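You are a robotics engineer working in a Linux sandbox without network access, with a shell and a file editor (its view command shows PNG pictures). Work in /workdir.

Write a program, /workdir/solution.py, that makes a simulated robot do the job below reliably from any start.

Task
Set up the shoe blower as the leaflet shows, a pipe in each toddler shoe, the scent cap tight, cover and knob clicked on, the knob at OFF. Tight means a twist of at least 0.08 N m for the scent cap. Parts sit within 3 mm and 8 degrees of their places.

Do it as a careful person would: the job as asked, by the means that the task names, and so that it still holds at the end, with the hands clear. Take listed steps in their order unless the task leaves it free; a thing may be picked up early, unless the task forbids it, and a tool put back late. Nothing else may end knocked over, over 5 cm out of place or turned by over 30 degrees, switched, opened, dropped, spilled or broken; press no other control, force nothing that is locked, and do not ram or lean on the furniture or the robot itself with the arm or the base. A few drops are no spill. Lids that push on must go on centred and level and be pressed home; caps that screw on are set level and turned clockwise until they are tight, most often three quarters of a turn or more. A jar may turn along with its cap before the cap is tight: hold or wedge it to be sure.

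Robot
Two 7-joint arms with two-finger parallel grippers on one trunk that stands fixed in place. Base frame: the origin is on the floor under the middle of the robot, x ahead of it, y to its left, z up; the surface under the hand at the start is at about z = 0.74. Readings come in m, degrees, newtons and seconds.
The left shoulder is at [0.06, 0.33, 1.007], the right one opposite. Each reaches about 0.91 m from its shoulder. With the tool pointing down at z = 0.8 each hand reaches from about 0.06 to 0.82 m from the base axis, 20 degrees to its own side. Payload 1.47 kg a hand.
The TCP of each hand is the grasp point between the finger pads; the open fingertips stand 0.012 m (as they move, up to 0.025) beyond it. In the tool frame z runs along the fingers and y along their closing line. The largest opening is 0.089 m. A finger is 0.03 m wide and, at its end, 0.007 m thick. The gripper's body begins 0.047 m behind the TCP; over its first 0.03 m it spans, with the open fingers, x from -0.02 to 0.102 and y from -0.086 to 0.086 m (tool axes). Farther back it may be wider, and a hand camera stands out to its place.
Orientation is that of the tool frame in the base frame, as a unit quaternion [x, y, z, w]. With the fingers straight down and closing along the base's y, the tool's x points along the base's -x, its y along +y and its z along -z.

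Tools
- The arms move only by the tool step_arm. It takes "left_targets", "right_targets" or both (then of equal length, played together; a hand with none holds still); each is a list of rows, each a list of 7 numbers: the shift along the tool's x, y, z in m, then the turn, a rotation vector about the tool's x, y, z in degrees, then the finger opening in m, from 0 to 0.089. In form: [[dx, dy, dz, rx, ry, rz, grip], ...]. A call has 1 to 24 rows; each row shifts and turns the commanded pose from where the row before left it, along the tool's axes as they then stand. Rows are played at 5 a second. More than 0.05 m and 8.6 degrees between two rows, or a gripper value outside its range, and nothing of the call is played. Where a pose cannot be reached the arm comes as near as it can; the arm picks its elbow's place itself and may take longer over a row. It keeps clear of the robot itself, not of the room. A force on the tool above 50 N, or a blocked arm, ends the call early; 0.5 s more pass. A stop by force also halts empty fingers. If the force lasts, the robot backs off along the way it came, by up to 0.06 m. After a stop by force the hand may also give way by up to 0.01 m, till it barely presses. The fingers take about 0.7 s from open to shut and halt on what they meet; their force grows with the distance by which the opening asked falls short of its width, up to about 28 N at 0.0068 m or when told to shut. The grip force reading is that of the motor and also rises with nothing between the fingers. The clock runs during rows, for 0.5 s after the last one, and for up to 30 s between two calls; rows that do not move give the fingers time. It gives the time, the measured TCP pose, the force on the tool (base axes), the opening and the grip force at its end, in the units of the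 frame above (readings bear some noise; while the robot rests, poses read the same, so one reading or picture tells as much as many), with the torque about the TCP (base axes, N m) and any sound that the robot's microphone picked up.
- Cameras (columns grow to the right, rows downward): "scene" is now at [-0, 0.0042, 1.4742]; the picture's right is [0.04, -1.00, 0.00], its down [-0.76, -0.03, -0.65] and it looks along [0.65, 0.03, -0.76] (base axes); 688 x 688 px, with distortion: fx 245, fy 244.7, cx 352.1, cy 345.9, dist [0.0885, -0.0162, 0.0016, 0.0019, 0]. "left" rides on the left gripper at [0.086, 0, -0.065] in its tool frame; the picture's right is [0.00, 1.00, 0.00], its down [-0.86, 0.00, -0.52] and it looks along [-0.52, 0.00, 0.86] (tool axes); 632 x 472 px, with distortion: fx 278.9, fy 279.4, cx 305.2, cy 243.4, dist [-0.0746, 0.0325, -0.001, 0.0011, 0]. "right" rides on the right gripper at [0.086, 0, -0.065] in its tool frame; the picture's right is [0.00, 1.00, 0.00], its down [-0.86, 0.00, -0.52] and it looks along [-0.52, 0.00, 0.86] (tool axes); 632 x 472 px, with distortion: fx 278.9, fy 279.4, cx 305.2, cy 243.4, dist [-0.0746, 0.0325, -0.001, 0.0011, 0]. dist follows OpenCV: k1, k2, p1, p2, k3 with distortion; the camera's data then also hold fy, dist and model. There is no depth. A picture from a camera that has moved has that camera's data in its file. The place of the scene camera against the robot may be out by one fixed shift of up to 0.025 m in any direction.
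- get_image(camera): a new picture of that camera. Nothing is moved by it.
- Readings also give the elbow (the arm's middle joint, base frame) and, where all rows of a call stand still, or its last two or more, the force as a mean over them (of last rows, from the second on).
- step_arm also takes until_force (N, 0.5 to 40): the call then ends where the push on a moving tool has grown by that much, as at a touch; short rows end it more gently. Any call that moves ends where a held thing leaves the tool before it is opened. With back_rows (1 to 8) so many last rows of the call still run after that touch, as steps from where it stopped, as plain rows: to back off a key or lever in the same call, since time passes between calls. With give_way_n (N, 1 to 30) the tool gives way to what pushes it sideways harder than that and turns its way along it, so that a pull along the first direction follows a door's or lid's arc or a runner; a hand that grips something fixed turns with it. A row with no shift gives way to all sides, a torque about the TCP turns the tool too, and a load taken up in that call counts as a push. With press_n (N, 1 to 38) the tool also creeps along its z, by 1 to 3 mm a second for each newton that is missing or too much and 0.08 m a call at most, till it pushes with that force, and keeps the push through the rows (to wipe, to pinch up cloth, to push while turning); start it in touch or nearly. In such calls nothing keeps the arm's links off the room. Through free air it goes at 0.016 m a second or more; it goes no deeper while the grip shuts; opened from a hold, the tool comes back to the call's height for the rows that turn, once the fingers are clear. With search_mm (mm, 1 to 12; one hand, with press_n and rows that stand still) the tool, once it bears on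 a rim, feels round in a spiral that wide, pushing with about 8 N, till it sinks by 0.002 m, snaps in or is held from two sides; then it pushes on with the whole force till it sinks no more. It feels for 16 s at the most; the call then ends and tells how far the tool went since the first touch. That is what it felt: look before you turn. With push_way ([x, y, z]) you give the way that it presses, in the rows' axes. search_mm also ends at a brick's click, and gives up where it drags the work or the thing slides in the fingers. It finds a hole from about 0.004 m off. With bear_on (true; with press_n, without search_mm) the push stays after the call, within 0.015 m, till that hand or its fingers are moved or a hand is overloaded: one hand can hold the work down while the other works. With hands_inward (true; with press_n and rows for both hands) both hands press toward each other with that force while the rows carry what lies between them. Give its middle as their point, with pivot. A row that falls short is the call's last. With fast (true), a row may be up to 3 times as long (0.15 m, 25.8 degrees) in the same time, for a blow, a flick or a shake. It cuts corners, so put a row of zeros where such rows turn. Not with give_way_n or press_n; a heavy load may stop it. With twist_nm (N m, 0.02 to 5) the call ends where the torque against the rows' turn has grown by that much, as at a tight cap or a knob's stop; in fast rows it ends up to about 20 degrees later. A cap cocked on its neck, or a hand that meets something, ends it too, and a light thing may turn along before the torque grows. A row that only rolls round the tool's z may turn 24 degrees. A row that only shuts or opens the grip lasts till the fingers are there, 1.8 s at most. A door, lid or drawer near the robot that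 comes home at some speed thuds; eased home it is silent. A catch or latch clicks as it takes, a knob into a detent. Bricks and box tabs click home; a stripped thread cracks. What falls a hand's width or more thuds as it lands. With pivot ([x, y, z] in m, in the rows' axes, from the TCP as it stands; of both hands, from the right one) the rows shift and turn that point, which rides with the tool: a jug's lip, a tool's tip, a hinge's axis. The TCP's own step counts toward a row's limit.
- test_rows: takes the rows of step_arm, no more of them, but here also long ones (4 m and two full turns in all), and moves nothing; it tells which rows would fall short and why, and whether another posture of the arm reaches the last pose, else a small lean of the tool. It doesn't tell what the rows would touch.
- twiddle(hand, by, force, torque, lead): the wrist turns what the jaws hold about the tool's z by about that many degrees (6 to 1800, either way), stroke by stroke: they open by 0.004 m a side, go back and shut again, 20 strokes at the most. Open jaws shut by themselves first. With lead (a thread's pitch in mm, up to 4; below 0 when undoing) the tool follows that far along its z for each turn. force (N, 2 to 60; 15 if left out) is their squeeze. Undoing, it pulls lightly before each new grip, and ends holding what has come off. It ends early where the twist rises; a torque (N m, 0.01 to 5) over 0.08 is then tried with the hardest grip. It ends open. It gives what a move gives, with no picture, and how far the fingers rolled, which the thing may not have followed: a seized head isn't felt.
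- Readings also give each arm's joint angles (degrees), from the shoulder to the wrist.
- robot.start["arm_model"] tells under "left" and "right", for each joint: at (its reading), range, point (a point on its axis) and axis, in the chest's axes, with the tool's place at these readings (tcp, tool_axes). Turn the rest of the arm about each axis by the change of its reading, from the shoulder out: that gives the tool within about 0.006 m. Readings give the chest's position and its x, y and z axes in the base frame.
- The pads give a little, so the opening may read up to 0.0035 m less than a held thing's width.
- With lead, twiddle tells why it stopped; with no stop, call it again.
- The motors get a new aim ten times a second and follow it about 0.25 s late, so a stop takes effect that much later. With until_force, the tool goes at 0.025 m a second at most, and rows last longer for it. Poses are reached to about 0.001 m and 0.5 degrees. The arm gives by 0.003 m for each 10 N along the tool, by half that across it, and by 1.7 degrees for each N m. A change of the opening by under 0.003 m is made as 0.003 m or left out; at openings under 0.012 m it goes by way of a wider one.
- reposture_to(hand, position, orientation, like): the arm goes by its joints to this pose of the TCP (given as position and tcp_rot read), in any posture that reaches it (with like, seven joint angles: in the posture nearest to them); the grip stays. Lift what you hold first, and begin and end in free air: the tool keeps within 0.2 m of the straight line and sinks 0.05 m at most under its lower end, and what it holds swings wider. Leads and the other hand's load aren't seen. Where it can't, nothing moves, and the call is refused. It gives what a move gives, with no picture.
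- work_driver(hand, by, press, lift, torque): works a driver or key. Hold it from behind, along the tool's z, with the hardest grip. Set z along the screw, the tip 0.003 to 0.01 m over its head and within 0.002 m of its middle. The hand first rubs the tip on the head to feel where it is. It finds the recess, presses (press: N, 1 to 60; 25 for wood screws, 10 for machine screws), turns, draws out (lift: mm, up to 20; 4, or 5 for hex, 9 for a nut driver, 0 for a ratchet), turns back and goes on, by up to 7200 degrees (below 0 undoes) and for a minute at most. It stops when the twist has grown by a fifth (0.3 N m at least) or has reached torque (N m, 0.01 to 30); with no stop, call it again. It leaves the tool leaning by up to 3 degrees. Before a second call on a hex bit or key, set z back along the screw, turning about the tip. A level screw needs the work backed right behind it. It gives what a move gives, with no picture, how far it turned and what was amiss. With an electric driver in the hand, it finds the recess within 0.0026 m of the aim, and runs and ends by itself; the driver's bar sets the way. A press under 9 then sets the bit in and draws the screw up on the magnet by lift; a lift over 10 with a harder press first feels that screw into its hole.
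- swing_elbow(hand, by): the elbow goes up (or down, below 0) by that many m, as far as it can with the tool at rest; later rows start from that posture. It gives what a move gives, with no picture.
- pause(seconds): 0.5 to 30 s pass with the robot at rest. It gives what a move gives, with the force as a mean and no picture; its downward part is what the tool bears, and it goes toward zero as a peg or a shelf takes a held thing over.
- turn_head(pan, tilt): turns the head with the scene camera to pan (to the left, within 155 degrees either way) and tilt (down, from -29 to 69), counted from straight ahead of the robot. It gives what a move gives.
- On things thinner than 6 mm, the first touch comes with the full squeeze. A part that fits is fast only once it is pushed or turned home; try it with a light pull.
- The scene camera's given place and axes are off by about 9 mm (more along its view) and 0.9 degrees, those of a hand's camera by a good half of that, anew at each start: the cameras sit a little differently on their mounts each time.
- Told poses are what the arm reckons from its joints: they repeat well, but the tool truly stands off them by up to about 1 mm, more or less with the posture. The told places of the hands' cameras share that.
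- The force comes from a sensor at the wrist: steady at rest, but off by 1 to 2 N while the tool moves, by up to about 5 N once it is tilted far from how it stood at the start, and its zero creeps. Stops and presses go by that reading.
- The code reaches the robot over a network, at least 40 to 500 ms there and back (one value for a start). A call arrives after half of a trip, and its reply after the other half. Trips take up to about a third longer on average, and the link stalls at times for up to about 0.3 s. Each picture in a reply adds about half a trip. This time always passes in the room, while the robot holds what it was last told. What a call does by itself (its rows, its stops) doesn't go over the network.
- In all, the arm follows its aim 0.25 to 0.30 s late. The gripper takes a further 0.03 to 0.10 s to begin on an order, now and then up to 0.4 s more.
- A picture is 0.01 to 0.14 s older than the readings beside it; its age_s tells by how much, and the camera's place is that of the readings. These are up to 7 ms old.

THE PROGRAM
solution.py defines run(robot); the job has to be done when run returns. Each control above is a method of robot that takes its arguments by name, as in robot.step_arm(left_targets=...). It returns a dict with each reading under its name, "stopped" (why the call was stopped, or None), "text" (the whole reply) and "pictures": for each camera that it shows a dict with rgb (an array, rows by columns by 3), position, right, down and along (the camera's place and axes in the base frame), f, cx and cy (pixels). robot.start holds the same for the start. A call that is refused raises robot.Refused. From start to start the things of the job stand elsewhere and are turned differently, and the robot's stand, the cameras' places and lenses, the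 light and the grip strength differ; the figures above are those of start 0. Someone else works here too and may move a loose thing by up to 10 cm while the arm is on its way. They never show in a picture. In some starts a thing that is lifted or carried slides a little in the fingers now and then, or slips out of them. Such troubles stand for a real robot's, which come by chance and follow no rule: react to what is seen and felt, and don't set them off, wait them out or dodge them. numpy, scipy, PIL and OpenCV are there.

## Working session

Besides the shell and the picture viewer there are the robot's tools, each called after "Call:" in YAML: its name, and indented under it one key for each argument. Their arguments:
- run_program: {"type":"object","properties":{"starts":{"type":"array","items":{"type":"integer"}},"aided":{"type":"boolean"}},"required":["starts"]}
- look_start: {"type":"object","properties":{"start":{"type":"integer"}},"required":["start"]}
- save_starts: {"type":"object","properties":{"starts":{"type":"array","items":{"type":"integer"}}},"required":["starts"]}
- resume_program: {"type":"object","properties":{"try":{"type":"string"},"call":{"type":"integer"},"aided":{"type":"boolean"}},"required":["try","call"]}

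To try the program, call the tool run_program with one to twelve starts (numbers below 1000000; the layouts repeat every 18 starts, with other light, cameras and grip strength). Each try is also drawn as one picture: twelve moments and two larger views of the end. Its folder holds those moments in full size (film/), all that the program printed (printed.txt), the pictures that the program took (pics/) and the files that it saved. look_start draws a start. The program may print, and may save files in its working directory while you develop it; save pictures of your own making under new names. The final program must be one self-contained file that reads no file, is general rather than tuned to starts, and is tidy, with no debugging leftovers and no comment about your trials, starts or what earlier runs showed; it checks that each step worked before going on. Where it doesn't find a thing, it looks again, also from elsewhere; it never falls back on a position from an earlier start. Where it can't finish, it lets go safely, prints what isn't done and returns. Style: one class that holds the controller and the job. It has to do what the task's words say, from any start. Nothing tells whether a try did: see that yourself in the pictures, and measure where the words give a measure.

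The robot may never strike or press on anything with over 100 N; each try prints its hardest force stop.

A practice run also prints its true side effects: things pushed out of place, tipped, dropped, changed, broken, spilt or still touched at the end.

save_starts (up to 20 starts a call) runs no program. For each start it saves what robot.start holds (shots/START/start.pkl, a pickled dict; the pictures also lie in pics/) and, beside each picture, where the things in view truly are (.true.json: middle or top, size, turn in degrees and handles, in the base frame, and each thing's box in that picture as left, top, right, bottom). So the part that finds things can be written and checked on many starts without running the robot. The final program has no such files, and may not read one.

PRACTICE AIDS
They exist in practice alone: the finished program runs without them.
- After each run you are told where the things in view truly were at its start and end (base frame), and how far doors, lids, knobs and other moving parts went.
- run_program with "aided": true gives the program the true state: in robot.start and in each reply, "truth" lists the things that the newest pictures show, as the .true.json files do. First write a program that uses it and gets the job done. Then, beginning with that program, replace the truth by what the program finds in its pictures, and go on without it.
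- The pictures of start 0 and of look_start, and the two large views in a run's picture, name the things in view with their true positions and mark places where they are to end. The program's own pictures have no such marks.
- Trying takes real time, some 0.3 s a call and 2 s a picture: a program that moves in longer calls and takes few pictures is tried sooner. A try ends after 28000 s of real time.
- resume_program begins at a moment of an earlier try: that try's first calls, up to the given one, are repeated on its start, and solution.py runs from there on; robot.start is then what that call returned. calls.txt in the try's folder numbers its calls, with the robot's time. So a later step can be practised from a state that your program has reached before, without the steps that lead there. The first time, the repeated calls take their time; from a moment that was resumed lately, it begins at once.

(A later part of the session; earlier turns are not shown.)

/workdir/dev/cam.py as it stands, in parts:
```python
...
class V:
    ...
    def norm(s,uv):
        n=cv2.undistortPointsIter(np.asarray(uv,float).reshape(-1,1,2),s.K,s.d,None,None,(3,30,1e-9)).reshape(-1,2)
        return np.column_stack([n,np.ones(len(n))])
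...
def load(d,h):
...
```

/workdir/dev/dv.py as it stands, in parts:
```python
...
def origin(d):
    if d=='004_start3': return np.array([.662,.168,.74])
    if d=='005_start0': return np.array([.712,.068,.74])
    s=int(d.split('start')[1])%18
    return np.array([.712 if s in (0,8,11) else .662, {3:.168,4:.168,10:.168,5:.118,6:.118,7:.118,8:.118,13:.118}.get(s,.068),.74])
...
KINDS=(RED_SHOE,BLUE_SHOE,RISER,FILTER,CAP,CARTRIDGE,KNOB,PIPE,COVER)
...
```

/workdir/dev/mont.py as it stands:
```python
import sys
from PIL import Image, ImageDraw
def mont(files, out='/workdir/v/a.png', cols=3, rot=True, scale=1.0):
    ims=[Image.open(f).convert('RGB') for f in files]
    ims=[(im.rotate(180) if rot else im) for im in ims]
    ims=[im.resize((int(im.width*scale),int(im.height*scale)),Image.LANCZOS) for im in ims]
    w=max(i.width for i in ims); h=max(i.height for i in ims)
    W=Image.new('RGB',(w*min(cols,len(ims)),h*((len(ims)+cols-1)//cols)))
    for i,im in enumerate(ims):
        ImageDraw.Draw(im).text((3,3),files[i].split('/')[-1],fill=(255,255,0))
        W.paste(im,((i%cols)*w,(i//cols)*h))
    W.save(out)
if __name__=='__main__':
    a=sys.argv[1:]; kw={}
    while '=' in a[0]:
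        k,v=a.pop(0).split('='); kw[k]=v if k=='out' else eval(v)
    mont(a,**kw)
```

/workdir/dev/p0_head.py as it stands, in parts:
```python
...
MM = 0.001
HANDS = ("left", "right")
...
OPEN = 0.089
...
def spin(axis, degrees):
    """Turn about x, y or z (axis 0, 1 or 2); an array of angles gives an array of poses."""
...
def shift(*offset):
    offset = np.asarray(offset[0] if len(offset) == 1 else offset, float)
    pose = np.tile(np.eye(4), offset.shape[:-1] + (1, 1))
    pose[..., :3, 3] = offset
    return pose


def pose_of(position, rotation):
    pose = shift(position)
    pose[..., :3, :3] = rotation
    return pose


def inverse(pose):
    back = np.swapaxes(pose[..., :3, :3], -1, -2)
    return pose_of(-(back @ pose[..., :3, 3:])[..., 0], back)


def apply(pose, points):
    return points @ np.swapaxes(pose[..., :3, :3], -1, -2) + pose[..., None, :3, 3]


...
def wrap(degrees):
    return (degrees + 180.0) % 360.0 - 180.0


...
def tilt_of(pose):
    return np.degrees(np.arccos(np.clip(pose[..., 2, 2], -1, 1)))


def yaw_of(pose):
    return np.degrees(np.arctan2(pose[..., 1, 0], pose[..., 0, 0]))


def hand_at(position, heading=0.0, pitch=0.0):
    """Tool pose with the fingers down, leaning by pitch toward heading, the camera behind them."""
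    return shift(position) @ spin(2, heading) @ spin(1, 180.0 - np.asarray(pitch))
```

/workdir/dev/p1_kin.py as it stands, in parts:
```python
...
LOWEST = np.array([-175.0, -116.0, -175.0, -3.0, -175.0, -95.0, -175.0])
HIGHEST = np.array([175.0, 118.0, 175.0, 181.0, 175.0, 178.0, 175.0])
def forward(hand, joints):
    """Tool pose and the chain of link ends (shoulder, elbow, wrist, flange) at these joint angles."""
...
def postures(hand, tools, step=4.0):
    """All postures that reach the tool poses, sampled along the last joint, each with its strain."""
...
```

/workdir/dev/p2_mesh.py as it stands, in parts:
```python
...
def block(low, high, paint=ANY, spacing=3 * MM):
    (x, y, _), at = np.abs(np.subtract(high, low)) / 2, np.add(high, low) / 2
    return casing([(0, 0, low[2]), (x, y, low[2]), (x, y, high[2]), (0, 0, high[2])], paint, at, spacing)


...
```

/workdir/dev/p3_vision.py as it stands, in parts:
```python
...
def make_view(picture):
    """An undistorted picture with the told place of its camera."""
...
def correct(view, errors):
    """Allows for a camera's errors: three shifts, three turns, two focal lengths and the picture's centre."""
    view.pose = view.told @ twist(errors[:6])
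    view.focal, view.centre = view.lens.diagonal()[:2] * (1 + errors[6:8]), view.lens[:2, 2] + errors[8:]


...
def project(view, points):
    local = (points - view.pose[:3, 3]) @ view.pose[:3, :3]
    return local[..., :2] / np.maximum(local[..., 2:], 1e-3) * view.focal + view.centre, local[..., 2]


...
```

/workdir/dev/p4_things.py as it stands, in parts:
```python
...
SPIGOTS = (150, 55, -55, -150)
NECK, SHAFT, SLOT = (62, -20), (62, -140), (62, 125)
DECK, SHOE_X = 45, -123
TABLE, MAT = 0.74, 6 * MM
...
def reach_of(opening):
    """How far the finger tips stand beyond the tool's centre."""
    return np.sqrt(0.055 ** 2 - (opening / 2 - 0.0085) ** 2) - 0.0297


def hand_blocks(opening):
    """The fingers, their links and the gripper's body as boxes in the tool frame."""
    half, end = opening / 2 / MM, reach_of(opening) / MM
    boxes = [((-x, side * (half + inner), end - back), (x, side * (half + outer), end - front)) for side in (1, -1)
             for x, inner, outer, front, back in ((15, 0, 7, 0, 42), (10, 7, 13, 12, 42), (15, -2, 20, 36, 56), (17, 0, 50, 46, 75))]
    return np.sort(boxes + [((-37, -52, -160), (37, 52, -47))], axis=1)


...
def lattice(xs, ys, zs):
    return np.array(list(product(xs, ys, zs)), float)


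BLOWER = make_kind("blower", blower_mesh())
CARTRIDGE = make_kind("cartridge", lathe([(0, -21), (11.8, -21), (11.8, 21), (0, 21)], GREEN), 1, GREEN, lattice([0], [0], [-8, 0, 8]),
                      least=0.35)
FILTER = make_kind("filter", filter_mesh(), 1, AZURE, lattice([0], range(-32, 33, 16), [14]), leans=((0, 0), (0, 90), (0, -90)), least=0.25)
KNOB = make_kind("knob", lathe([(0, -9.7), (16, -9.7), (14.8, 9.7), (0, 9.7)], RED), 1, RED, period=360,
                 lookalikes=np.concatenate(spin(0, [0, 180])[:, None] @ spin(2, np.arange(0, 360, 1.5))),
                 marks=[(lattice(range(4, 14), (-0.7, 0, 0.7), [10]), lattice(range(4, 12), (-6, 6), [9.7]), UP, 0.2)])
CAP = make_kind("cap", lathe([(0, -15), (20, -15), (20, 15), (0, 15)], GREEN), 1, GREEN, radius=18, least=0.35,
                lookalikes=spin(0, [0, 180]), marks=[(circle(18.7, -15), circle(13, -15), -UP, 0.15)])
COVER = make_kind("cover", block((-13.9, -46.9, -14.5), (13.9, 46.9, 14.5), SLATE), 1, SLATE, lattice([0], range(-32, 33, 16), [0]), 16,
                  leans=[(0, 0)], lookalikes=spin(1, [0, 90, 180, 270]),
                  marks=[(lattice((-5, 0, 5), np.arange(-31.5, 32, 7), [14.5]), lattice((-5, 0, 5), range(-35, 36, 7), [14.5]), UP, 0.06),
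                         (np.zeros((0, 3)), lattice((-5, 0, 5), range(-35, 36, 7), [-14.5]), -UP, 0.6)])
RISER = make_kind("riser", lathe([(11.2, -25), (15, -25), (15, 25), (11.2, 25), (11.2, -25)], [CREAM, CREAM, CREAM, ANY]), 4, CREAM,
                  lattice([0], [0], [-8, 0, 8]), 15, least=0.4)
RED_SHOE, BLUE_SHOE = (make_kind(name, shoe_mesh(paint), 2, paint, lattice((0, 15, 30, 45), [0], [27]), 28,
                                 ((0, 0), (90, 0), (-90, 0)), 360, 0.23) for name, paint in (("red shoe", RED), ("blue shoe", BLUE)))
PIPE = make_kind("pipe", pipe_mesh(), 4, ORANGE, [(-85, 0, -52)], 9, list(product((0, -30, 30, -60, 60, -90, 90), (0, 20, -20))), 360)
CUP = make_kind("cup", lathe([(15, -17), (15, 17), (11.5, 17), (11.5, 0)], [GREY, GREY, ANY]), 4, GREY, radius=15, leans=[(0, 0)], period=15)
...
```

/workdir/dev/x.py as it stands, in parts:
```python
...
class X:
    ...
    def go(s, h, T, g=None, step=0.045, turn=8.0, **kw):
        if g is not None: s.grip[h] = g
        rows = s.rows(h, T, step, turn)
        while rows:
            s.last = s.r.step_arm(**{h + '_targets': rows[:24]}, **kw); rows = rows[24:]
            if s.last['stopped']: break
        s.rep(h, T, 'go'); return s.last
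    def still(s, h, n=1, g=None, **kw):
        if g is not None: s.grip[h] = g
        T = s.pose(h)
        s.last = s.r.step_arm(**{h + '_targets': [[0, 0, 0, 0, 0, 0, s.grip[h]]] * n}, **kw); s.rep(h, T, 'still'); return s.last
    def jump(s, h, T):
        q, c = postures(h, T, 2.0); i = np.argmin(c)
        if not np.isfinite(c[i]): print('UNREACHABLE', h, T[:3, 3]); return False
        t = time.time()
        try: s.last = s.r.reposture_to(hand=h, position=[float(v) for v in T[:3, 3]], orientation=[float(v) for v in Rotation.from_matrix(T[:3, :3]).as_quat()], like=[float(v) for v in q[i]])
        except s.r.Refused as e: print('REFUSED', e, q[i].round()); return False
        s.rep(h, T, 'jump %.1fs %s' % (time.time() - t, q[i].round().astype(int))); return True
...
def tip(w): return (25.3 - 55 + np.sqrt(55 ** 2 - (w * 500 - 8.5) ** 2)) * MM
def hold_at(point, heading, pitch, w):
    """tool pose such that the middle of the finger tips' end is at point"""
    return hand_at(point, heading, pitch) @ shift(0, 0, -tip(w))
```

```bash
cd /workdir/dev
cat > p5_plan.py <<'E'

# ---------------------------------------------------------------- grasps

PITCHES = (-40, -30, -20, -10, 0, 10, 20, 30)
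ROUND = spin(2, np.arange(0, 360, 15))
HALF_TURN = spin(2, [0, 180])
STAND_OFF, HOVER = 0.07, 0.04


def pinch(frame, width, flaw, pitch=0.0, slide=0.0, depth=0.0, spare=12):
    """A grasp across the frame's y axis, with finger tips that end so deep beyond its origin."""
    pose = frame @ hand_at((0, 0, 0), 0, pitch) @ shift(-slide * MM, 0, depth * MM - reach_of(width * MM))
    return Record(pose=pose, width=width * MM, opening=min((width + spare) * MM, OPEN), flaw=flaw + (pitch / 40) ** 2)


def upright_pinches(width, low, slide, pitches=PITCHES, frames=(np.eye(4),)):
    """Grasps about a part's z axis whose lowest corner is at a given height; slide moves that corner toward the axis."""
    sines = np.sin(np.radians(pitches))
    return [pinch(frame @ shift(0, 0, (low + (15 - slide * abs(sine)) * abs(sine)) * MM), width, 0, pitch, slide * sine)
            for frame in frames for pitch, sine in zip(pitches, sines)]


def shoe_pinches():
    return [pinch(shift(x * MM, 0, 0.026) @ spin(2, heading) @ spin(0, roll), 44, flaw + (roll / 14) ** 2, pitch, depth=10, spare=20)
            for (x, flaw), heading, roll, pitch in product(((-20, 0), (-45, 1.5), (5, 1)), (0, 180), (-27, -14, 0, 14, 27), (-30, -15, 0, 15))]


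def pipe_pinches():
    bar = [pinch(shift(x * MM, 0, 0) @ spin(2, heading) @ spin(0, roll), 21, flaw + (heading == 0) + (roll / 45) ** 2, pitch, depth=depth)
           for (x, flaw), heading, (roll, depth), pitch in product(
               ((-28, 0), (-55, 1)), (0, 180), [(roll, 9 - abs(roll) / 15) for roll in range(-75, 76, 15)], (-30, -15, 0, 15))]
    leg = [pinch(shift(-0.085, 0, -0.036) @ spin(2, heading), 21, 1.5, pitch, slide=-3 * np.sign(pitch))
           for heading, pitch in product((90, -90), (-75, -65, -55, 55, 65))]
    return bar + leg


def teach(kind, grasps, twins, stances=(np.eye(4),), turns=(0,)):
    """Gives a kind its grasps, its symmetries and the poses in which it can be set down at the origin."""
    kind.grasps, kind.twins = grasps, np.array(twins)
    kind.stances = [shift(0, 0, -apply(stance, kind.hull)[:, 2].min()) @ spin(2, turn) @ stance for stance in stances for turn in turns]


END_FOR_END = spin(0, [0, 180])[:, None]
EVERY_30 = range(0, 360, 30)
ACROSS = (spin(2, 90),)
teach(CARTRIDGE, upright_pinches(23.6, 6.5, 14) + upright_pinches(23.6, -16, -3, (-50, -60, -70)), np.concatenate(END_FOR_END @ ROUND))
teach(RISER, upright_pinches(30, 0, 10) + upright_pinches(30, -14, 0, (-50, -60, -70)), np.concatenate(END_FOR_END @ ROUND))
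teach(FILTER, upright_pinches(13.6, 7, 0, frames=ACROSS) + upright_pinches(79.8, -19, -8, (-55, -65)),
      np.concatenate(END_FOR_END @ HALF_TURN), turns=range(0, 180, 30))
teach(KNOB, upright_pinches(31, -6.5, 14, frames=ROUND) + upright_pinches(31, -7, 8, (-55, -65), ROUND[::2]), [np.eye(4)],
      (np.eye(4), spin(1, 90)), EVERY_30)
teach(CAP, upright_pinches(40, -7, 10) + upright_pinches(40, -12, 0, (-55, -65, -115, -125)), ROUND, (np.eye(4), spin(1, 90)), EVERY_30)
teach(COVER, upright_pinches(27.8, -9, 0, PITCHES + (-50,), ACROSS) + upright_pinches(27.8, -9, 0, (-45, -55), [spin(1, 180) @ ACROSS[0]])
      + upright_pinches(29, -9, 0, (-45, -55), spin(1, 90) @ spin(2, [90, -90])), HALF_TURN, (np.eye(4), spin(0, 90)), EVERY_30)
teach(PIPE, pipe_pinches(), [np.eye(4)], ())
for shoe in (RED_SHOE, BLUE_SHOE):
    teach(shoe, shoe_pinches(), [np.eye(4)], turns=range(0, 360, 45))


# ---------------------------------------------------------------- room to move

BEHIND_FINGERS = np.array([((75, -25, -100), (110, 25, -62)), ((-58, -25, -120), (-33, 25, -83))])
CORNERS = np.array(list(product((0, 1), repeat=3)))
LEAFLET = lattice([0], range(-215, 216, 10), range(110, 400, 10))
FURNITURE = np.concatenate([LEAFLET + np.outer(43.7 + 0.58 * LEAFLET[:, 2], (1, 0, 0)),
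                            block((103, -243, 0), (290, 243, 110), spacing=8 * MM).skin / MM]) * MM


def scene_of(things):
    """Points on everything that the hands must keep clear of."""
    points = np.concatenate([apply(thing.pose, np.r_[thing.kind.mesh.skin, FURNITURE] if thing.kind is BLOWER
                                   else thing.kind.mesh.skin[::3]) for thing in things])
    return Record(points=points, tree=cKDTree(points))


def clearances(tools, opening, points, floor=TABLE, far=0.03):
    """For each tool pose, how far each box of the gripper stays from the points and from the floor."""
    boxes = np.r_[hand_blocks(opening), BEHIND_FINGERS] * MM
    corners = apply(tools, (boxes[:, :1] + CORNERS * (boxes[:, 1:] - boxes[:, :1])).reshape(-1, 3))
    points = points[np.all((points > corners.min((0, 1)) - far) & (points < corners.max((0, 1)) + far), 1)]
    floors = np.where(boxes[:, 1, 2] > reach_of(opening) - 0.02, floor - 3 * MM, TABLE + 0.01)
    least = np.minimum(corners[..., 2].reshape(len(tools), -1, 8).min(-1) - floors, far)
    local = apply(inverse(tools).astype(np.float32), points.astype(np.float32))
    which, index = np.nonzero(np.all((local > boxes.min((0, 1)) - far) & (local < boxes.max((0, 1)) + far), -1))
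    local = local[which, index]
    for box, (low, high) in enumerate(boxes):
        np.minimum.at(least[:, box], which, np.linalg.norm(np.maximum(np.maximum(low - local, local - high), 0), axis=1))
    return least


def arm_clearance(chain, scene):
    """How far the arm's links stay from the scene and the table."""
    points = np.concatenate([chain[..., 1:-1, :] + share * np.diff(chain[..., 1:, :], axis=-2) for share in (0, 0.33, 0.67)], -2)
    return np.minimum(scene.tree.query(points, distance_upper_bound=0.15)[0], points[..., 2] - TABLE).min(-1) - 0.05


def strains(hand, tools, scene):
    """The least strain with which an arm reaches each tool pose."""
    joints, strain = postures(hand, tools, 8.0)
    best, strain = joints[np.arange(len(tools)), strain.argmin(1)], strain.min(1)
    usable = np.isfinite(strain)
    strain[usable] += np.where(arm_clearance(forward(hand, best[usable])[1], scene) > 0.012, 0, np.inf)
    return strain


def efforts(tools, opening, scene, floor=TABLE, hands=HANDS):
    """For each hand, how hard it is to come to each tool pose, work there and leave; infinite where it can't."""
    effort = np.full((len(hands), len(tools)), np.inf)
    index = np.flatnonzero(tools[:, 2, 2] < -0.1)
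    if len(index):
        room = clearances(tools[index], opening, scene.points, floor)
        crowding = np.where(room.min(1) > 1.5 * MM, 3 * np.sum(np.maximum(1 - room / 0.01, 0) ** 2, 1), np.inf)
        effort[:, index] = crowding
    for row, hand in zip(effort, hands):
        for poses in (tools, shift(0, 0, 1.5 * HOVER) @ tools, tools @ shift(0, 0, -STAND_OFF)):
            index = np.flatnonzero(np.isfinite(row))
            if len(index):
                row[index] += strains(hand, poses[index], scene) / 3
    return effort


def grasp_efforts(kind, pose, scene, among=True):
    """The efforts of a part's grasps at one pose, by hand, twin and grasp."""
    tools = pose @ kind.twins[:, None] @ np.array([grasp.pose for grasp in kind.grasps])
    openings = np.array([grasp.opening for grasp in kind.grasps])
    floor = np.clip(apply(pose, kind.hull)[:, 2].min(), TABLE, TABLE + 8 * MM)
    effort = np.full((2,) + tools.shape[:2], np.inf)
    for opening in np.unique(openings):
        chosen = np.broadcast_to((openings == opening) & among, tools.shape[:2])
        effort[:, chosen] = efforts(tools[chosen], opening, scene, floor)
    return effort


def first_carry(thing, goal, stations, scene):
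    """The first carry of the cheapest way to bring a part to its goal, setting it down at stations if need be."""
    kind, carry = thing.kind, 3.0 + np.array([grasp.flaw for grasp in thing.kind.grasps])
    here, places = grasp_efforts(kind, thing.pose, scene), [goal]
    there = [grasp_efforts(kind, goal.pose, scene)]
    onward = np.zeros(1)
    if np.min(here.min(1) + there[0].min(1) + carry) > 9:
        places += stations
        there += [grasp_efforts(kind, station.pose, scene) for station in stations]
        least = np.min(there, 2)
        links = np.min(least[:, None] + least + carry, (2, 3))
        onward = np.r_[0, np.min(links + np.r_[0, links[1:, 0]], 1)[1:]]
    total = here.min(1) + np.min(there, 2) + carry + onward[:, None, None]
    place, side, grasp = np.unravel_index(total.argmin(), total.shape)
    return Record(cost=total.min(), thing=thing, hand=HANDS[side], grasp=kind.grasps[grasp], place=places[place],
                  start=thing.pose @ kind.twins[here[side, :, grasp].argmin()],
                  end=places[place].pose @ kind.twins[there[place][side, :, grasp].argmin()])


def drawn_to(hand, joints, position):
    """Joint angles near these that bring the tool to a position."""
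    weights = np.array([1, 1, 1, 1, 0.4, 0.4, 0.1])
    for _ in range(5):
        places = forward(hand, joints + np.r_[np.zeros((1, 7)), np.diag(weights)])[0][:, :3, 3]
        slopes = (places[1:] - places[0]).T
        step = slopes.T @ np.linalg.solve(slopes @ slopes.T + 1e-6 * np.eye(3), position - places[0])
        joints = np.clip(joints + weights * step, LOWEST + 3, HIGHEST - 3)
    return joints


def joint_paths(hand, first, last):
    """Ways from one posture to another as lists of postures, the plainest first."""
    yield [first, last]
    a, b = forward(hand, [first, last])[0][:, :3, 3]
    for height, shares in product((0.0, 0.04, 0.09, 0.16), ((0.5,), (0.15, 0.85), (0.0, 0.5, 1.0), (0.0, 0.25, 0.5, 0.75, 1.0))):
        yield [first, *[drawn_to(hand, first + share * (last - first), np.r_[a[:2] + share * (b - a)[:2], max(a[2], b[2]) + height])
                        for share in shares], last]


def is_free(hand, path, opening, load, scene):
    """Whether the arm, the gripper and its load stay clear along a path; near its ends they may be as close as they are there."""
    pieces = [np.linspace(a, b, int(np.abs(b - a).max() / 3) + 6) for a, b in zip(path, path[1:])]
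    for piece in pieces:
        places = forward(hand, piece)[0][:, :3, 3]
        astray = np.linalg.norm(places - np.linspace(places[0], places[-1], len(places)), axis=1)
        if astray.max() > 0.15 or places[:, 2].min() < min(places[0, 2], places[-1, 2]) - 0.035:
            return False
    tools, chain = forward(hand, np.concatenate(pieces))
    rooms = [arm_clearance(chain, scene), clearances(tools, opening, scene.points).min(1)]
    if len(load):
        points = apply(tools, load)
        rooms.append(np.minimum(scene.tree.query(points, distance_upper_bound=0.03)[0], points[..., 2] - TABLE - 8 * MM).min(1))
    gone = [np.linalg.norm(tools[:, :3, 3] - tools[end, :3, 3], axis=1) for end in (0, -1)]
    return all(np.all(room > np.minimum(0.025, np.minimum(room[0] + 0.2 * gone[0], room[-1] + 0.2 * gone[1]) - 3 * MM)) for room in rooms)
E
cat > h1.py <<'E'
exec(open('/workdir/dev/dv.py').read()); exec(open('/workdir/dev/p5_plan.py').read())
F={**pickle.load(open('/workdir/dev/found0.pkl','rb')),**pickle.load(open('/workdir/dev/found1.pkl','rb'))}
KN={k.name:k for k in KINDS}
def seat(kind,x,y,z,yaw=0): return Record(kind=kind,pose=B@shift(x*MM,y*MM,z*MM)@spin(2,yaw))
def desc(T):
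    z=T[:3,2]; return 'l%d>%d h%d'%(180-tilt_of(T),np.degrees(np.arctan2(z[1],z[0])),wrap(yaw_of(T)+180))
for d in [d for d in sorted(F,key=lambda d:int(d.split('start')[1])%18) if len(sys.argv)<2 or str(int(d.split('start')[1])%18) in sys.argv[1:]]:
    o=origin(d); B=shift(o); things=[Record(kind=BLOWER,pose=B)]+[Record(kind=KN[n],pose=p) for n,p in F[d]]+[Record(kind=CUP,pose=B@shift(.088,-.273-.058*i,.025)) for i in range(4)]
    for t in things: t.done=False
    seats=[seat(CARTRIDGE,*NECK,66.5),seat(FILTER,*SLOT,67.4),seat(KNOB,*SHAFT,55.2),seat(CAP,*NECK,82),seat(COVER,*SLOT,79.5)]+[seat(RISER,0,y,70) for y in SPIGOTS]+[seat(RED_SHOE if y>0 else BLUE_SHOE,SHOE_X,y,6,180) for y in (150,-150,55,-55)]+[seat(PIPE,0,y,120) for y in SPIGOTS]
    print('==',int(d.split('start')[1])%18,o); t0=time.time()
    for i,s in enumerate(seats):
        txt=s.kind.name[:5]
        for n in range(4):
            cands=[t for t in things if t.kind is s.kind and not t.done] if n==0 else [c.thing]
            if not cands: txt+=' NONE'; break
            plans=[]
            for t in cands:
                sc=scene_of([u for u in things if u is not t])
                if s.kind is PIPE: st=[Record(pose=q.pose@spin(2,a)) for q in seats[i:] for a in (0,45,90,-45,-90)]
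                else: st=[Record(pose=shift(o[0]-.28,0,TABLE)@p) for p in s.kind.stances]
                st=[q for q in st if s.kind is not PIPE or sc.tree.query(apply(q.pose,PIPE.mesh.skin[PIPE.mesh.skin[:,0]<-.03]))[0].min()>.003]
                plans.append(first_carry(t,s,st,sc))
            c=min(plans,key=lambda c:c.cost)
            if not np.isfinite(c.cost): txt+=' FAIL!!! '+str((c.thing.pose[:3,3]-o)*1000); c.thing.pose=s.pose; c.thing.done=True; break
            g=c.grasp.pose; flip=' FLIP' if s.kind is CARTRIDGE and c.start[2,2]<0 else ''
            txt+=' |%s %.1f %s -> %s%s'%(c.hand[0].upper(),c.cost,desc(c.start@g),desc(c.end@g),flip); c.thing.pose=c.end
            if c.place is s: c.thing.done=True; break
        if len(sys.argv)>1 and len(sys.argv)<4 or 'FAIL' in txt or 'NONE' in txt or 'FLIP' in txt or n>1 or float(txt.split('|')[1].split()[1])>14: print('  ',txt,flush=True)
    print('  %ds'%(time.time()-t0))
E
export OMP_NUM_THREADS=1; (python3 h1.py 0 > /tmp/a.txt 2>&1 &  python3 h1.py 3 > /tmp/b.txt 2>&1; wait); cat /tmp/a.txt /tmp/b.txt
```

```text
== 0 [0.71 0.07 0.74]
   cartr |L 4.6 l18>-70 h108 -> l19>-15 h165
   filte FAIL!!! [-120.32 -410.27   29.74]
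   knob |R 5.7 l21>24 h23 -> l20>0 h0
   cap |L 3.3 l16>-112 h24 -> l19>-29 h150
   cover FAIL!!! [-182.11 -410.88   21.52]
   riser |L 3.6 l30>-63 h115 -> l30>-90 h90
   riser |R 3.6 l30>100 h-79 -> l30>59 h-120
   riser |R 3.2 l9>53 h-128 -> l10>30 h-150
   riser |R 3.1 l10>161 h-19 -> l10>75 h-105
   red s |L 3.1 l0>30 h-78 -> l0>180 h-180
   blue  |L 3.3 l0>-3 h-85 -> l0>180 h-180
   red s |L 3.1 l0>-80 h-84 -> l0>180 h-180
   blue  |L 6.5 l14>9 h-78 -> l14>-90 h-180
   pipe |R 4.0 l33>61 h172 -> l33>61 h172
   pipe |R 3.3 l20>42 h176 -> l21>44 h176
   pipe |R 3.3 l22>46 h176 -> l21>44 h176
   pipe |R 10.9 l34>-32 h138 -> l54>-45 h-45 |R 3.2 l0>-135 h-135 -> l0>180 h-180
  21s
== 3 [0.66 0.17 0.74]
   cartr |L 9.3 l32>-95 h-88 -> l50>180 h0 |L 4.4 l10>-165 h-165 -> l10>14 h14
   filte FAIL!!! [-120.88 -409.15   30.19]
   knob |L 5.4 l11>27 h25 -> l10>0 h0
   cap |L 3.2 l12>-30 h-138 -> l10>14 h14
   cover FAIL!!! [-239.84 -399.17   13.4 ]
   riser |L 3.1 l10>-62 h115 -> l10>-120 h60
   riser |L 3.1 l10>-41 h139 -> l10>-120 h60
   riser |R 3.3 l19>52 h52 -> l20>75 h75
   riser |R 3.1 l9>168 h167 -> l10>90 h90
   red s |L 3.1 l7>4 h-35 -> l0>180 h-180
   blue  |L 3.2 l15>-84 h92 -> l14>180 h0
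   red s |L 3.1 l0>-77 h-85 -> l0>180 h-180
   blue  |L 12.5 l20>2 h-60 -> l30>149 h83 |L 3.1 l0>-90 h-90 -> l0>0 h0
   pipe |L 3.7 l20>-41 h-176 -> l21>-44 h-176
   pipe |R 3.7 l33>61 h172 -> l33>61 h172
   pipe |R 3.2 l14>88 h-179 -> l14>90 h-180
   pipe |R 3.1 l15>90 h-179 -> l14>90 h-180
  15s
```

```bash
cd /workdir; ls runs/005_start0/*.png | grep -v "/[LR]" | tr '\n' ' '; cat dev/e3.py | tail -22; python3 dev/mont.py runs/005_start0/G2[2-7].png
```

```text
runs/005_start0/F000.png runs/005_start0/F030.png runs/005_start0/F058.png runs/005_start0/F089.png runs/005_start0/S00.png runs/005_start0/film.png     x.jump('right', hand_at([0.42, -0.33, 1.0], -20))
    x.jump('left', hand_at([0.45, 0.33, 1.0], 20))
    x.shot('scene')
    for a in [([0.62,0.07,0.75],0.32,0,59),([0.62,0.07,0.75],0.32,-60,55),([0.62,0.1,0.75],0.32,40,60),([0.62,0.1,0.75],0.32,-110,60),([0.85,0.2,0.85],0.45,0,30),([0.75,0.3,0.85],0.40,-45,30),([0.6,0.7,0.8],0.45,60,35),
              ([0.767,0.05,0.81],0.18,-10,50),([0.767,0.19,0.81],0.16,0,55),([0.767,0.19,0.81],0.16,-80,55)]:
        x.look('left', *a)
    x.jump('left', hand_at([0.45, 0.40, 1.0], 40))
    for a in [([0.62,0.0,0.75],0.32,0,59),([0.62,0.0,0.75],0.32,60,55),([0.62,-0.29,0.75],0.30,-20,60),([0.62,-0.29,0.75],0.30,70,60),
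              ([0.722,-0.451,0.756],0.20,-30,59),([0.722,-0.451,0.756],0.20,40,59),([0.722,-0.451,0.756],0.20,90,59),([0.722,-0.451,0.756],0.20,-90,59),
              ([0.759,-0.321,0.79],0.20,80,30),([0.759,-0.321,0.79],0.19,55,25),([0.80,-0.379,0.78],0.17,20,45),
              ([0.767,-0.067,0.795],0.125,0,50),([0.767,-0.067,0.795],0.125,45,50),([0.767,-0.067,0.795],0.125,-30,50),([0.767,-0.067,0.795],0.125,0,30)]:
        x.look('right', *a)
    x.jump('right', hand_at([0.45, -0.30, 1.0], -20))
    # the left gripper seen by the right camera
    for hd in (0, 90):
        x.jump('left', hand_at([0.50, 0.05, 0.95], hd))
        for g in (0.089, 0.058, 0.03, 0.0):
            x.still('left', 1, g)
            if g == 0.089: x.look('right', [0.5, 0.05, 1.0], 0.27, 90, 5)
            else: x.shot('right')
            if hd == 0: x.shot('left', 'F%03d' % (g * 1000))
        x.jump('right', hand_at([0.45, -0.30, 1.0], 90, 30))Traceback (most recent call last):
  File "/workdir/dev/mont.py", line 17, in <module>
    mont(a,**kw)
    ~~~~^^^^^^^^
  File "/workdir/dev/mont.py", line 4, in mont
    ims=[Image.open(f).convert('RGB') for f in files]
         ~~~~~~~~~~^^^
    fp = builtins.open(filename, "rb")
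FileNotFoundError: [Errno 2] No such file or directory: 'runs/005_start0/G2[2-7].png'
```

View /workdir/v/a.png

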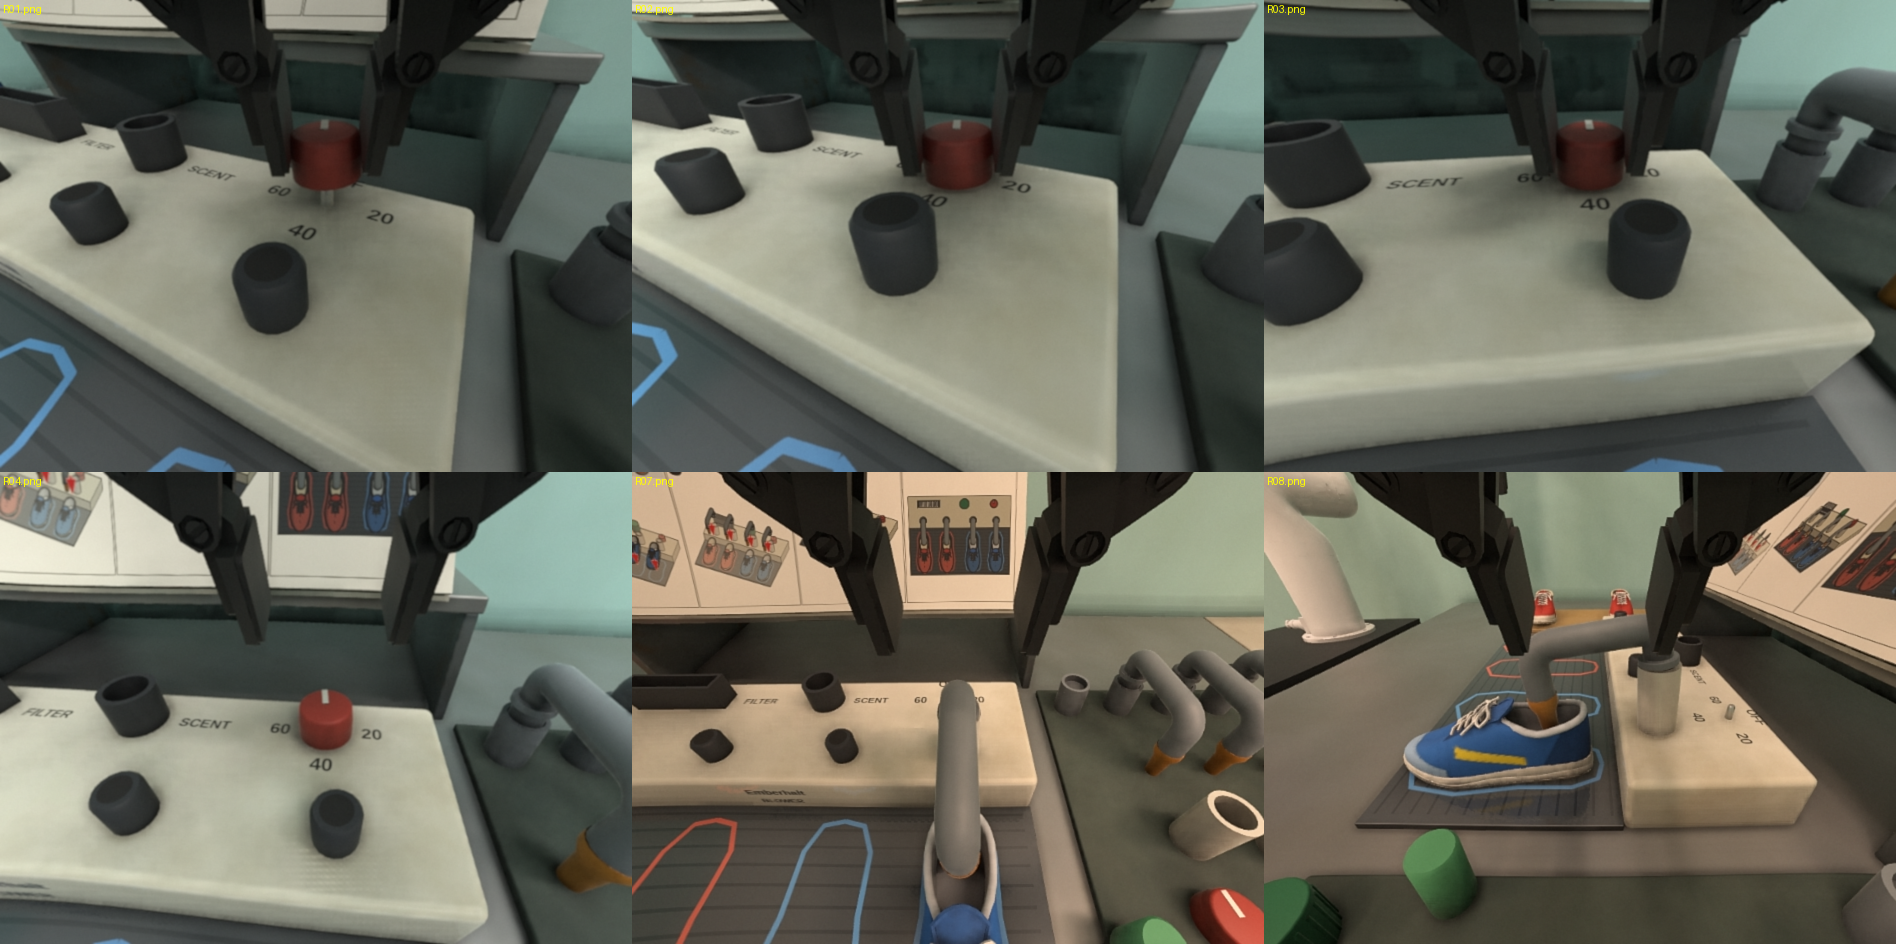

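```bash
cd /workdir/dev; ls ../runs/005_start0/G*; cat > h2.py <<'E'
exec(open('/workdir/dev/dv.py').read())
c=np.load('/workdir/runs/005_start0/cal_R.npy'); ims=[]
for f in sorted(glob.glob('/workdir/runs/005_start0/G*.pkl')):
    p=pickle.load(open(f,'rb')); v=make_view(p); correct(v,np.r_[c[:6],0,0,0,0])
    T=pose_of(p['left_position'],Rotation.from_quat(p['left_tcp_rot']).as_matrix()); w=p['left_gripper_width']
    e=apply(inverse(T),v.pose[None,:3,3])[0]
    if abs(e[0])<abs(e[1]): continue
    s=2.6; a,b=np.meshgrid(np.arange(-90,90,1/s),np.arange(-150,35,1/s))
    px,_=project(v,apply(T,np.stack([np.full_like(a,np.sign(e[0])*10),a,b],-1).reshape(-1,3)*MM)); px=px.reshape(a.shape+(2,)).astype(np.float32)
    im=(255*(np.clip(cv2.remap(v.rgb,px,None,cv2.INTER_CUBIC),0,255)/255)**0.6).astype(np.uint8)
    for lo,hi in hand_blocks(w): cv2.rectangle(im,(int((lo[1]+90)*s),int((lo[2]+150)*s)),(int((hi[1]+90)*s),int((hi[2]+150)*s)),(255,0,255),1)
    im=Image.fromarray(im); ImageDraw.Draw(im).text((2,2),'%s w%.0f eye %s'%(f[-7:-4],w*1000,e),fill=(255,255,0)); ims.append(im)
row(ims)
E
python3 h2.py
```

```text
../runs/005_start0/G22.pkl
../runs/005_start0/G23.pkl
../runs/005_start0/G24.pkl
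../runs/005_start0/G25.pkl
../runs/005_start0/G26.pkl
../runs/005_start0/G27.pkl
../runs/005_start0/G28.pkl
../runs/005_start0/G29.pkl
```

View /workdir/v/a.png

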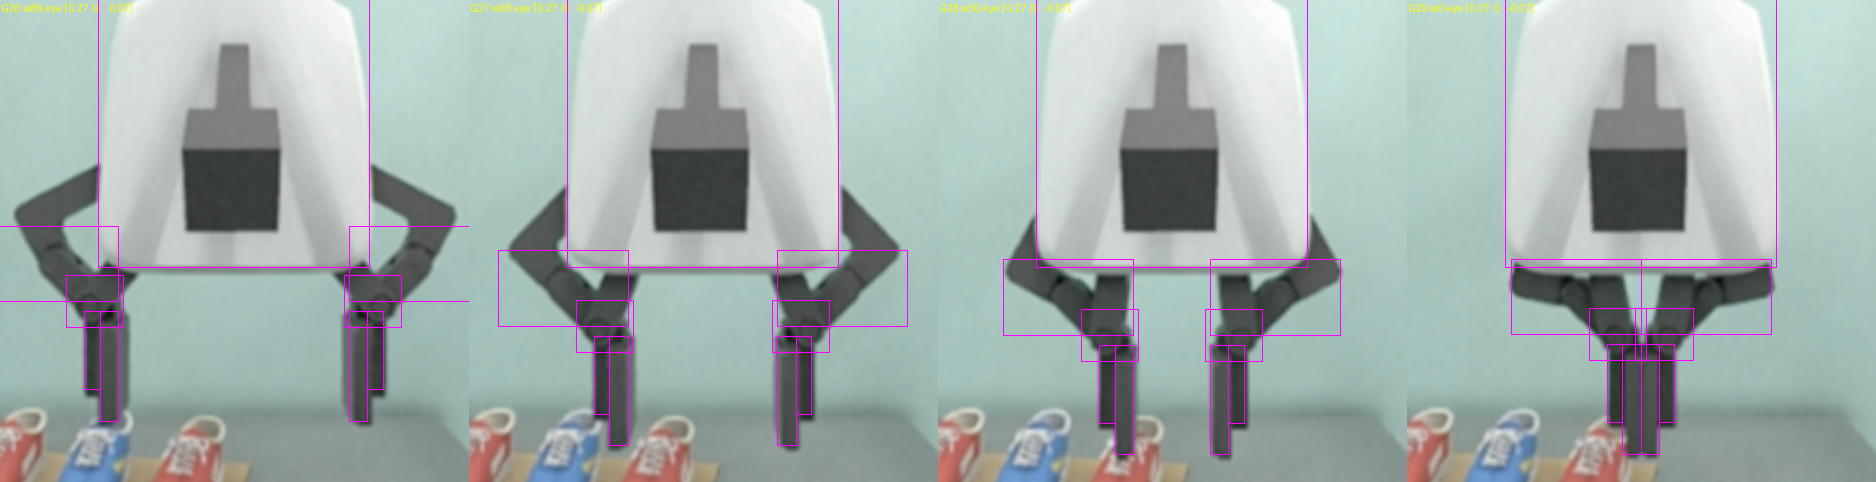

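```bash
cd /workdir/dev
cat > e10.py <<'E'
def run(robot):
    sys.stdout = open('log.txt', 'w', buffering=1)
    x = X(robot); x.truth = robot.start['truth']; h = 'left'
    f = x.t('air filter')['centre']; O = np.array([f[0] + 0.119, f[1] + 0.410, 0.74]); far = O[0] > 0.7
    x.jump('right', hand_at([0.45, -0.35, 1.0], 45))
    def tips(w): return (apply(x.pose(h), np.array([[0, 0, tip(w)]]))[0] - O) * 1000
    if not far:
        x.still(h, 2, g=0.0)
        for z in (0.125, 0.14, 0.18):
            T = hold_at(O + [0.1075 + 0.58 * (z - 0.11) - 0.022, 0.125, z], 0, 45, 0)
            x.jump(h, shift(-0.01, 0, 0.01) @ T); x.go(h, T); x.go(h, shift(0.03, 0, 0) @ T, step=0.0015, until_force=3); print('TIPS', tips(0)); x.go(h, shift(-0.01, 0, 0) @ T)
        x.go(h, shift(-0.08, 0, 0) @ T)
    for heading, pitch, roll in ((-90, 0, 0), (-90, 35, 0), (90, -35, 0)) if not far else ((90, -35, 0), (90, -35, 4), (90, -20, 4), (-90, 20, 4)):
        for w in (0.030, 0.040):
            x.still(h, 2, g=w)
            T = shift(O + [0.062, 0.125, 0.095]) @ spin(1, -roll) @ hold_at([0, 0, 0], heading, pitch, w)
            if not x.jump(h, shift(-0.02, 0, 0.04) @ T): continue
            x.go(h, T); x.go(h, T); x.go(h, shift(0, 0, -0.034) @ T, step=0.0015, until_force=3); print('TIPS', heading, pitch, roll, w, tips(w)); x.go(h, shift(-0.02, 0, 0.04) @ T)
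E
cat p0_head.py p1_kin.py x.py e10.py > ../solution.py
```

```text
(no output)
```

Call:
run_program:
  starts: [0,4]
  aided: true

```text
start 0: the program ran to its end; ended at 92 s after 49 calls; force stops 0; side effects: none; picture: runs/013_start0/film.png
truly, at the start (base frame, m): riser tube middle [0.653, -0.205, 0.773], turned -90.0 degrees; air pipe middle [0.759, -0.205, 0.789], turned -90.0 degrees; riser tube middle [0.653, -0.263, 0.773], turned -90.0 degrees; air pipe middle [0.759, -0.263, 0.789], turned -90.0 degrees; riser tube middle [0.653, -0.321, 0.773], turned -90.0 degrees; air pipe middle [0.759, -0.321, 0.789], turned -90.0 degrees; riser tube middle [0.653, -0.379, 0.773], turned -90.0 degrees; air pipe middle [0.722, -0.451, 0.756], turned 90.0 degrees; air filter middle [0.593, -0.342, 0.77], turned -90.0 degrees; scent cartridge middle [0.59, -0.205, 0.769], turned -90.0 degrees; red toddler shoe middle [0.546, 0.399, 0.778], turned -78.0 degrees; red toddler shoe middle [0.724, 0.423, 0.778], turned -84.0 degrees; blue toddler shoe middle [0.634, 0.418, 0.778], turned -85.0 degrees; blue toddler shoe middle [0.828, 0.419, 0.778], turned -79.0 degrees; filter cover middle [0.53, -0.342, 0.762], turned -90.0 degrees; scent cap middle [0.488, -0.173, 0.759], turned -176.0 degrees
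truly, at the end (base frame, m): riser tube middle [0.653, -0.205, 0.773], turned -90.0 degrees; air pipe middle [0.759, -0.205, 0.789], turned -90.0 degrees; riser tube middle [0.653, -0.263, 0.773], turned -90.0 degrees; air pipe middle [0.759, -0.263, 0.789], turned -90.0 degrees; riser tube middle [0.653, -0.321, 0.773], turned -90.0 degrees; air pipe middle [0.759, -0.321, 0.789], turned -90.0 degrees; riser tube middle [0.653, -0.379, 0.773], turned -90.0 degrees; air pipe middle [0.722, -0.451, 0.756], turned 90.0 degrees; air filter middle [0.593, -0.342, 0.77], turned -90.0 degrees; scent cartridge middle [0.59, -0.205, 0.769], turned -90.0 degrees; red toddler shoe middle [0.546, 0.399, 0.778], turned -78.0 degrees; red toddler shoe middle [0.724, 0.423, 0.778], turned -84.0 degrees; blue toddler shoe middle [0.634, 0.418, 0.778], turned -85.0 degrees; blue toddler shoe middle [0.828, 0.419, 0.778], turned -79.0 degrees; filter cover middle [0.53, -0.342, 0.762], turned -90.0 degrees; scent cap middle [0.488, -0.173, 0.759], turned -176.0 degrees

start 4: the program ran to its end; ended at 114 s after 51 calls; force stops 0; side effects: none; picture: runs/013_start4/film.png
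truly, at the start (base frame, m): riser tube middle [0.603, -0.105, 0.773], turned -90.0 degrees; air pipe middle [0.709, -0.105, 0.789], turned -90.0 degrees; riser tube middle [0.603, -0.163, 0.773], turned -90.0 degrees; air pipe middle [0.709, -0.163, 0.789], turned -90.0 degrees; riser tube middle [0.603, -0.221, 0.773], turned -90.0 degrees; air pipe middle [0.709, -0.221, 0.789], turned -90.0 degrees; riser tube middle [0.603, -0.279, 0.773], turned -90.0 degrees; air pipe middle [0.709, -0.279, 0.789], turned -90.0 degrees; air filter middle [0.543, -0.242, 0.77], turned -90.0 degrees; scent cartridge middle [0.54, -0.105, 0.769], turned -90.0 degrees; red toddler shoe middle [0.503, 0.504, 0.778], turned -87.0 degrees; red toddler shoe middle [0.683, 0.501, 0.778], turned -93.0 degrees; blue toddler shoe middle [0.593, 0.51, 0.778], turned -94.0 degrees; blue toddler shoe middle [0.775, 0.597, 0.778], turned 98.0 degrees; filter cover middle [0.399, -0.227, 0.754], turned 3.0 degrees; scent cap middle [0.483, -0.121, 0.763], turned 162.0 degrees
truly, at the end (base frame, m): riser tube middle [0.603, -0.105, 0.773], turned -90.0 degrees; air pipe middle [0.709, -0.105, 0.789], turned -90.0 degrees; riser tube middle [0.603, -0.163, 0.773], turned -90.0 degrees; air pipe middle [0.709, -0.163, 0.789], turned -90.0 degrees; riser tube middle [0.603, -0.221, 0.773], turned -90.0 degrees; air pipe middle [0.709, -0.221, 0.789], turned -90.0 degrees; riser tube middle [0.603, -0.279, 0.773], turned -90.0 degrees; air pipe middle [0.709, -0.279, 0.789], turned -90.0 degrees; air filter middle [0.543, -0.242, 0.77], turned -90.0 degrees; scent cartridge middle [0.54, -0.105, 0.769], turned -90.0 degrees; red toddler shoe middle [0.503, 0.504, 0.778], turned -87.0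 degrees; red toddler shoe middle [0.683, 0.501, 0.778], turned -93.0 degrees; blue toddler shoe middle [0.593, 0.51, 0.778], turned -94.0 degrees; blue toddler shoe middle [0.775, 0.597, 0.778], turned 98.0 degrees; filter cover middle [0.399, -0.227, 0.754], turned 3.0 degrees; scent cap middle [0.483, -0.121, 0.763], turned 162.0 degrees
```

```bash
cd /workdir; for s in 4 0; do echo == $s; grep -B1 'TIPS\|UNREACH\|REFUS' runs/013_start$s/log.txt | grep -v '^--\|^still' | sed -e "s/{'stopped.*/STOP/" -e 's/  */ /g' | cut -c1-170; done
```

```text
== 4
go left t17.2 [0.7688 0.293 0.8824] err [-0.1 0. -1.3] 0.3 F [-0.2, 0.1, 1.0] w 0.0 j [ -35 44 42 97 -91 18 -110] 
TIPS [124.0533 125.0268 123.6085]
go left t24.9 [0.7775 0.293 0.8974] err [-1.4 0.1 0.1] 0.5 F [-0.3, -0.1, 1.0] w 0.0 j [ -27 39 30 97 -80 12 -115] 
TIPS [131.6406 125.1116 140.1963]
go left t33.3 [0.8007 0.293 0.9374] err [ 0.8 -0.6 -1. ] 0.3 F [-0.7, -0.2, 1.6] w 0.0 j [ -22 38 27 92 -58 13 -134] 
TIPS [156.9311 124.3922 178.986 ]
go left t50.8 [0.724 0.293 0.8259] err [ 0.5 -0.1 -0.6] 0.1 F [-0.3, -0.1, 0.1] w 0.03 j [ -8 49 18 70 -16 63 101] 
TIPS -90 0 0 0.03 [ 62.4648 124.9352 60.3855]
go left t63.6 [0.724 0.293 0.8251] err [-0.8 -0.2 -0.9] 0.4 F [-0.3, -0.2, 0.4] w 0.04 j [ -9 49 19 71 -16 63 102] 
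TIPS -90 0 0 0.04 [ 61.1319 124.7998 60.1158]
go left t76.0 [0.724 0.3073 0.8214] err [-0.6 0. -0.2] 0.6 F [-0.3, 0.3, 0.0] w 0.03 j [-26 56 29 69 12 64 77] 
TIPS -90 35 0 0.03 [ 61.5114 125.2022 60.658 ]
go left t86.3 [0.724 0.3068 0.8207] err [0.5 0.9 2.2] 0.3 F [-0.4, 0.3, -0.2] w 0.04 j [-26 57 30 67 11 66 77] STOP
TIPS -90 35 0 0.04 [ 62.3598 125.9217 63.1468]
go left t100.1 [0.724 0.3073 0.8214] err [ 0.8 0.7 -0.3] 0.3 F [-0.1, 0.1, -0.2] w 0.03 j [ -27 57 32 67 9 65 -102] 
TIPS 90 -35 0 0.03 [ 62.7982 125.7189 60.6847]
go left t112.8 [0.724 0.3068 0.8207] err [ 0.1 1.1 -0.6] 0.2 F [-0.1, 0.4, 0.2] w 0.04 j [ -28 57 32 68 9 65 -102] 
TIPS 90 -35 0 0.04 [ 62.1547 126.0682 60.3837]
== 0
go left t15.0 [0.774 0.2073 0.8214] err [-0.8 -1.3 12. ] 0.3 F [0.0, 0.2, 0.8] w 0.0297 j [-12 69 32 43 6 71 -92] STOP
TIPS 90 -35 0 0.03 [ 61.1203 123.7102 72.9909]
go left t23.4 [0.774 0.2068 0.8207] err [ 0.8 -1.3 13.1] 0.1 F [0.1, 0.0, 0.8] w 0.04 j [-12 69 31 43 6 71 -92] STOP
TIPS 90 -35 0 0.04 [ 62.8222 123.6948 74.065 ]
go left t33.7 [0.7726 0.2073 0.8214] err [-1.9 -0.8 0.6] 0.7 F [0.0, 0.0, 0.7] w 0.0299 j [-16 65 32 55 7 62 -96] 
TIPS 90 -35 4 0.03 [ 59.9025 124.0641 61.7295]
go left t43.8 [0.7726 0.2068 0.8207] err [-0.4 -1. 0.8] 0.4 F [-0.1, 0.1, 0.8] w 0.04 j [-15 64 32 56 7 61 -95] 
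TIPS 90 -35 4 0.04 [ 61.5494 124.051 61.7719]
go left t54.3 [0.7724 0.2015 0.8244] err [ 0.6 0.1 -0.3] 0.2 F [0.1, -0.1, 0.5] w 0.0299 j [ -8 61 25 55 -2 61 -86] 
TIPS 90 -20 4 0.03 [ 62.6781 124.9896 60.7809]
go left t65.6 [0.7724 0.2012 0.8236] err [-0.4 0.8 0.3] 0.2 F [0.4, 0.0, 0.2] w 0.04 j [ -8 60 25 56 -2 61 -86] 
TIPS 90 -20 4 0.04 [ 61.6221 125.6765 61.358 ]
go left t80.2 [0.7724 0.2015 0.8244] err [0.1 0.1 0. ] 0.1 F [0.2, 0.1, 0.4] w 0.0299 j [-6 60 22 55 0 61 93] 
TIPS -90 20 4 0.03 [ 62.1101 125.0543 61.0523]
go left t90.6 [0.7724 0.2012 0.8236] err [ 0.3 -0. -1.3] 0.2 F [0.1, 0.0, 0.5] w 0.04 j [-7 60 24 56 -1 60 94] 
TIPS -90 20 4 0.04 [ 62.3623 124.9779 59.7237]
```

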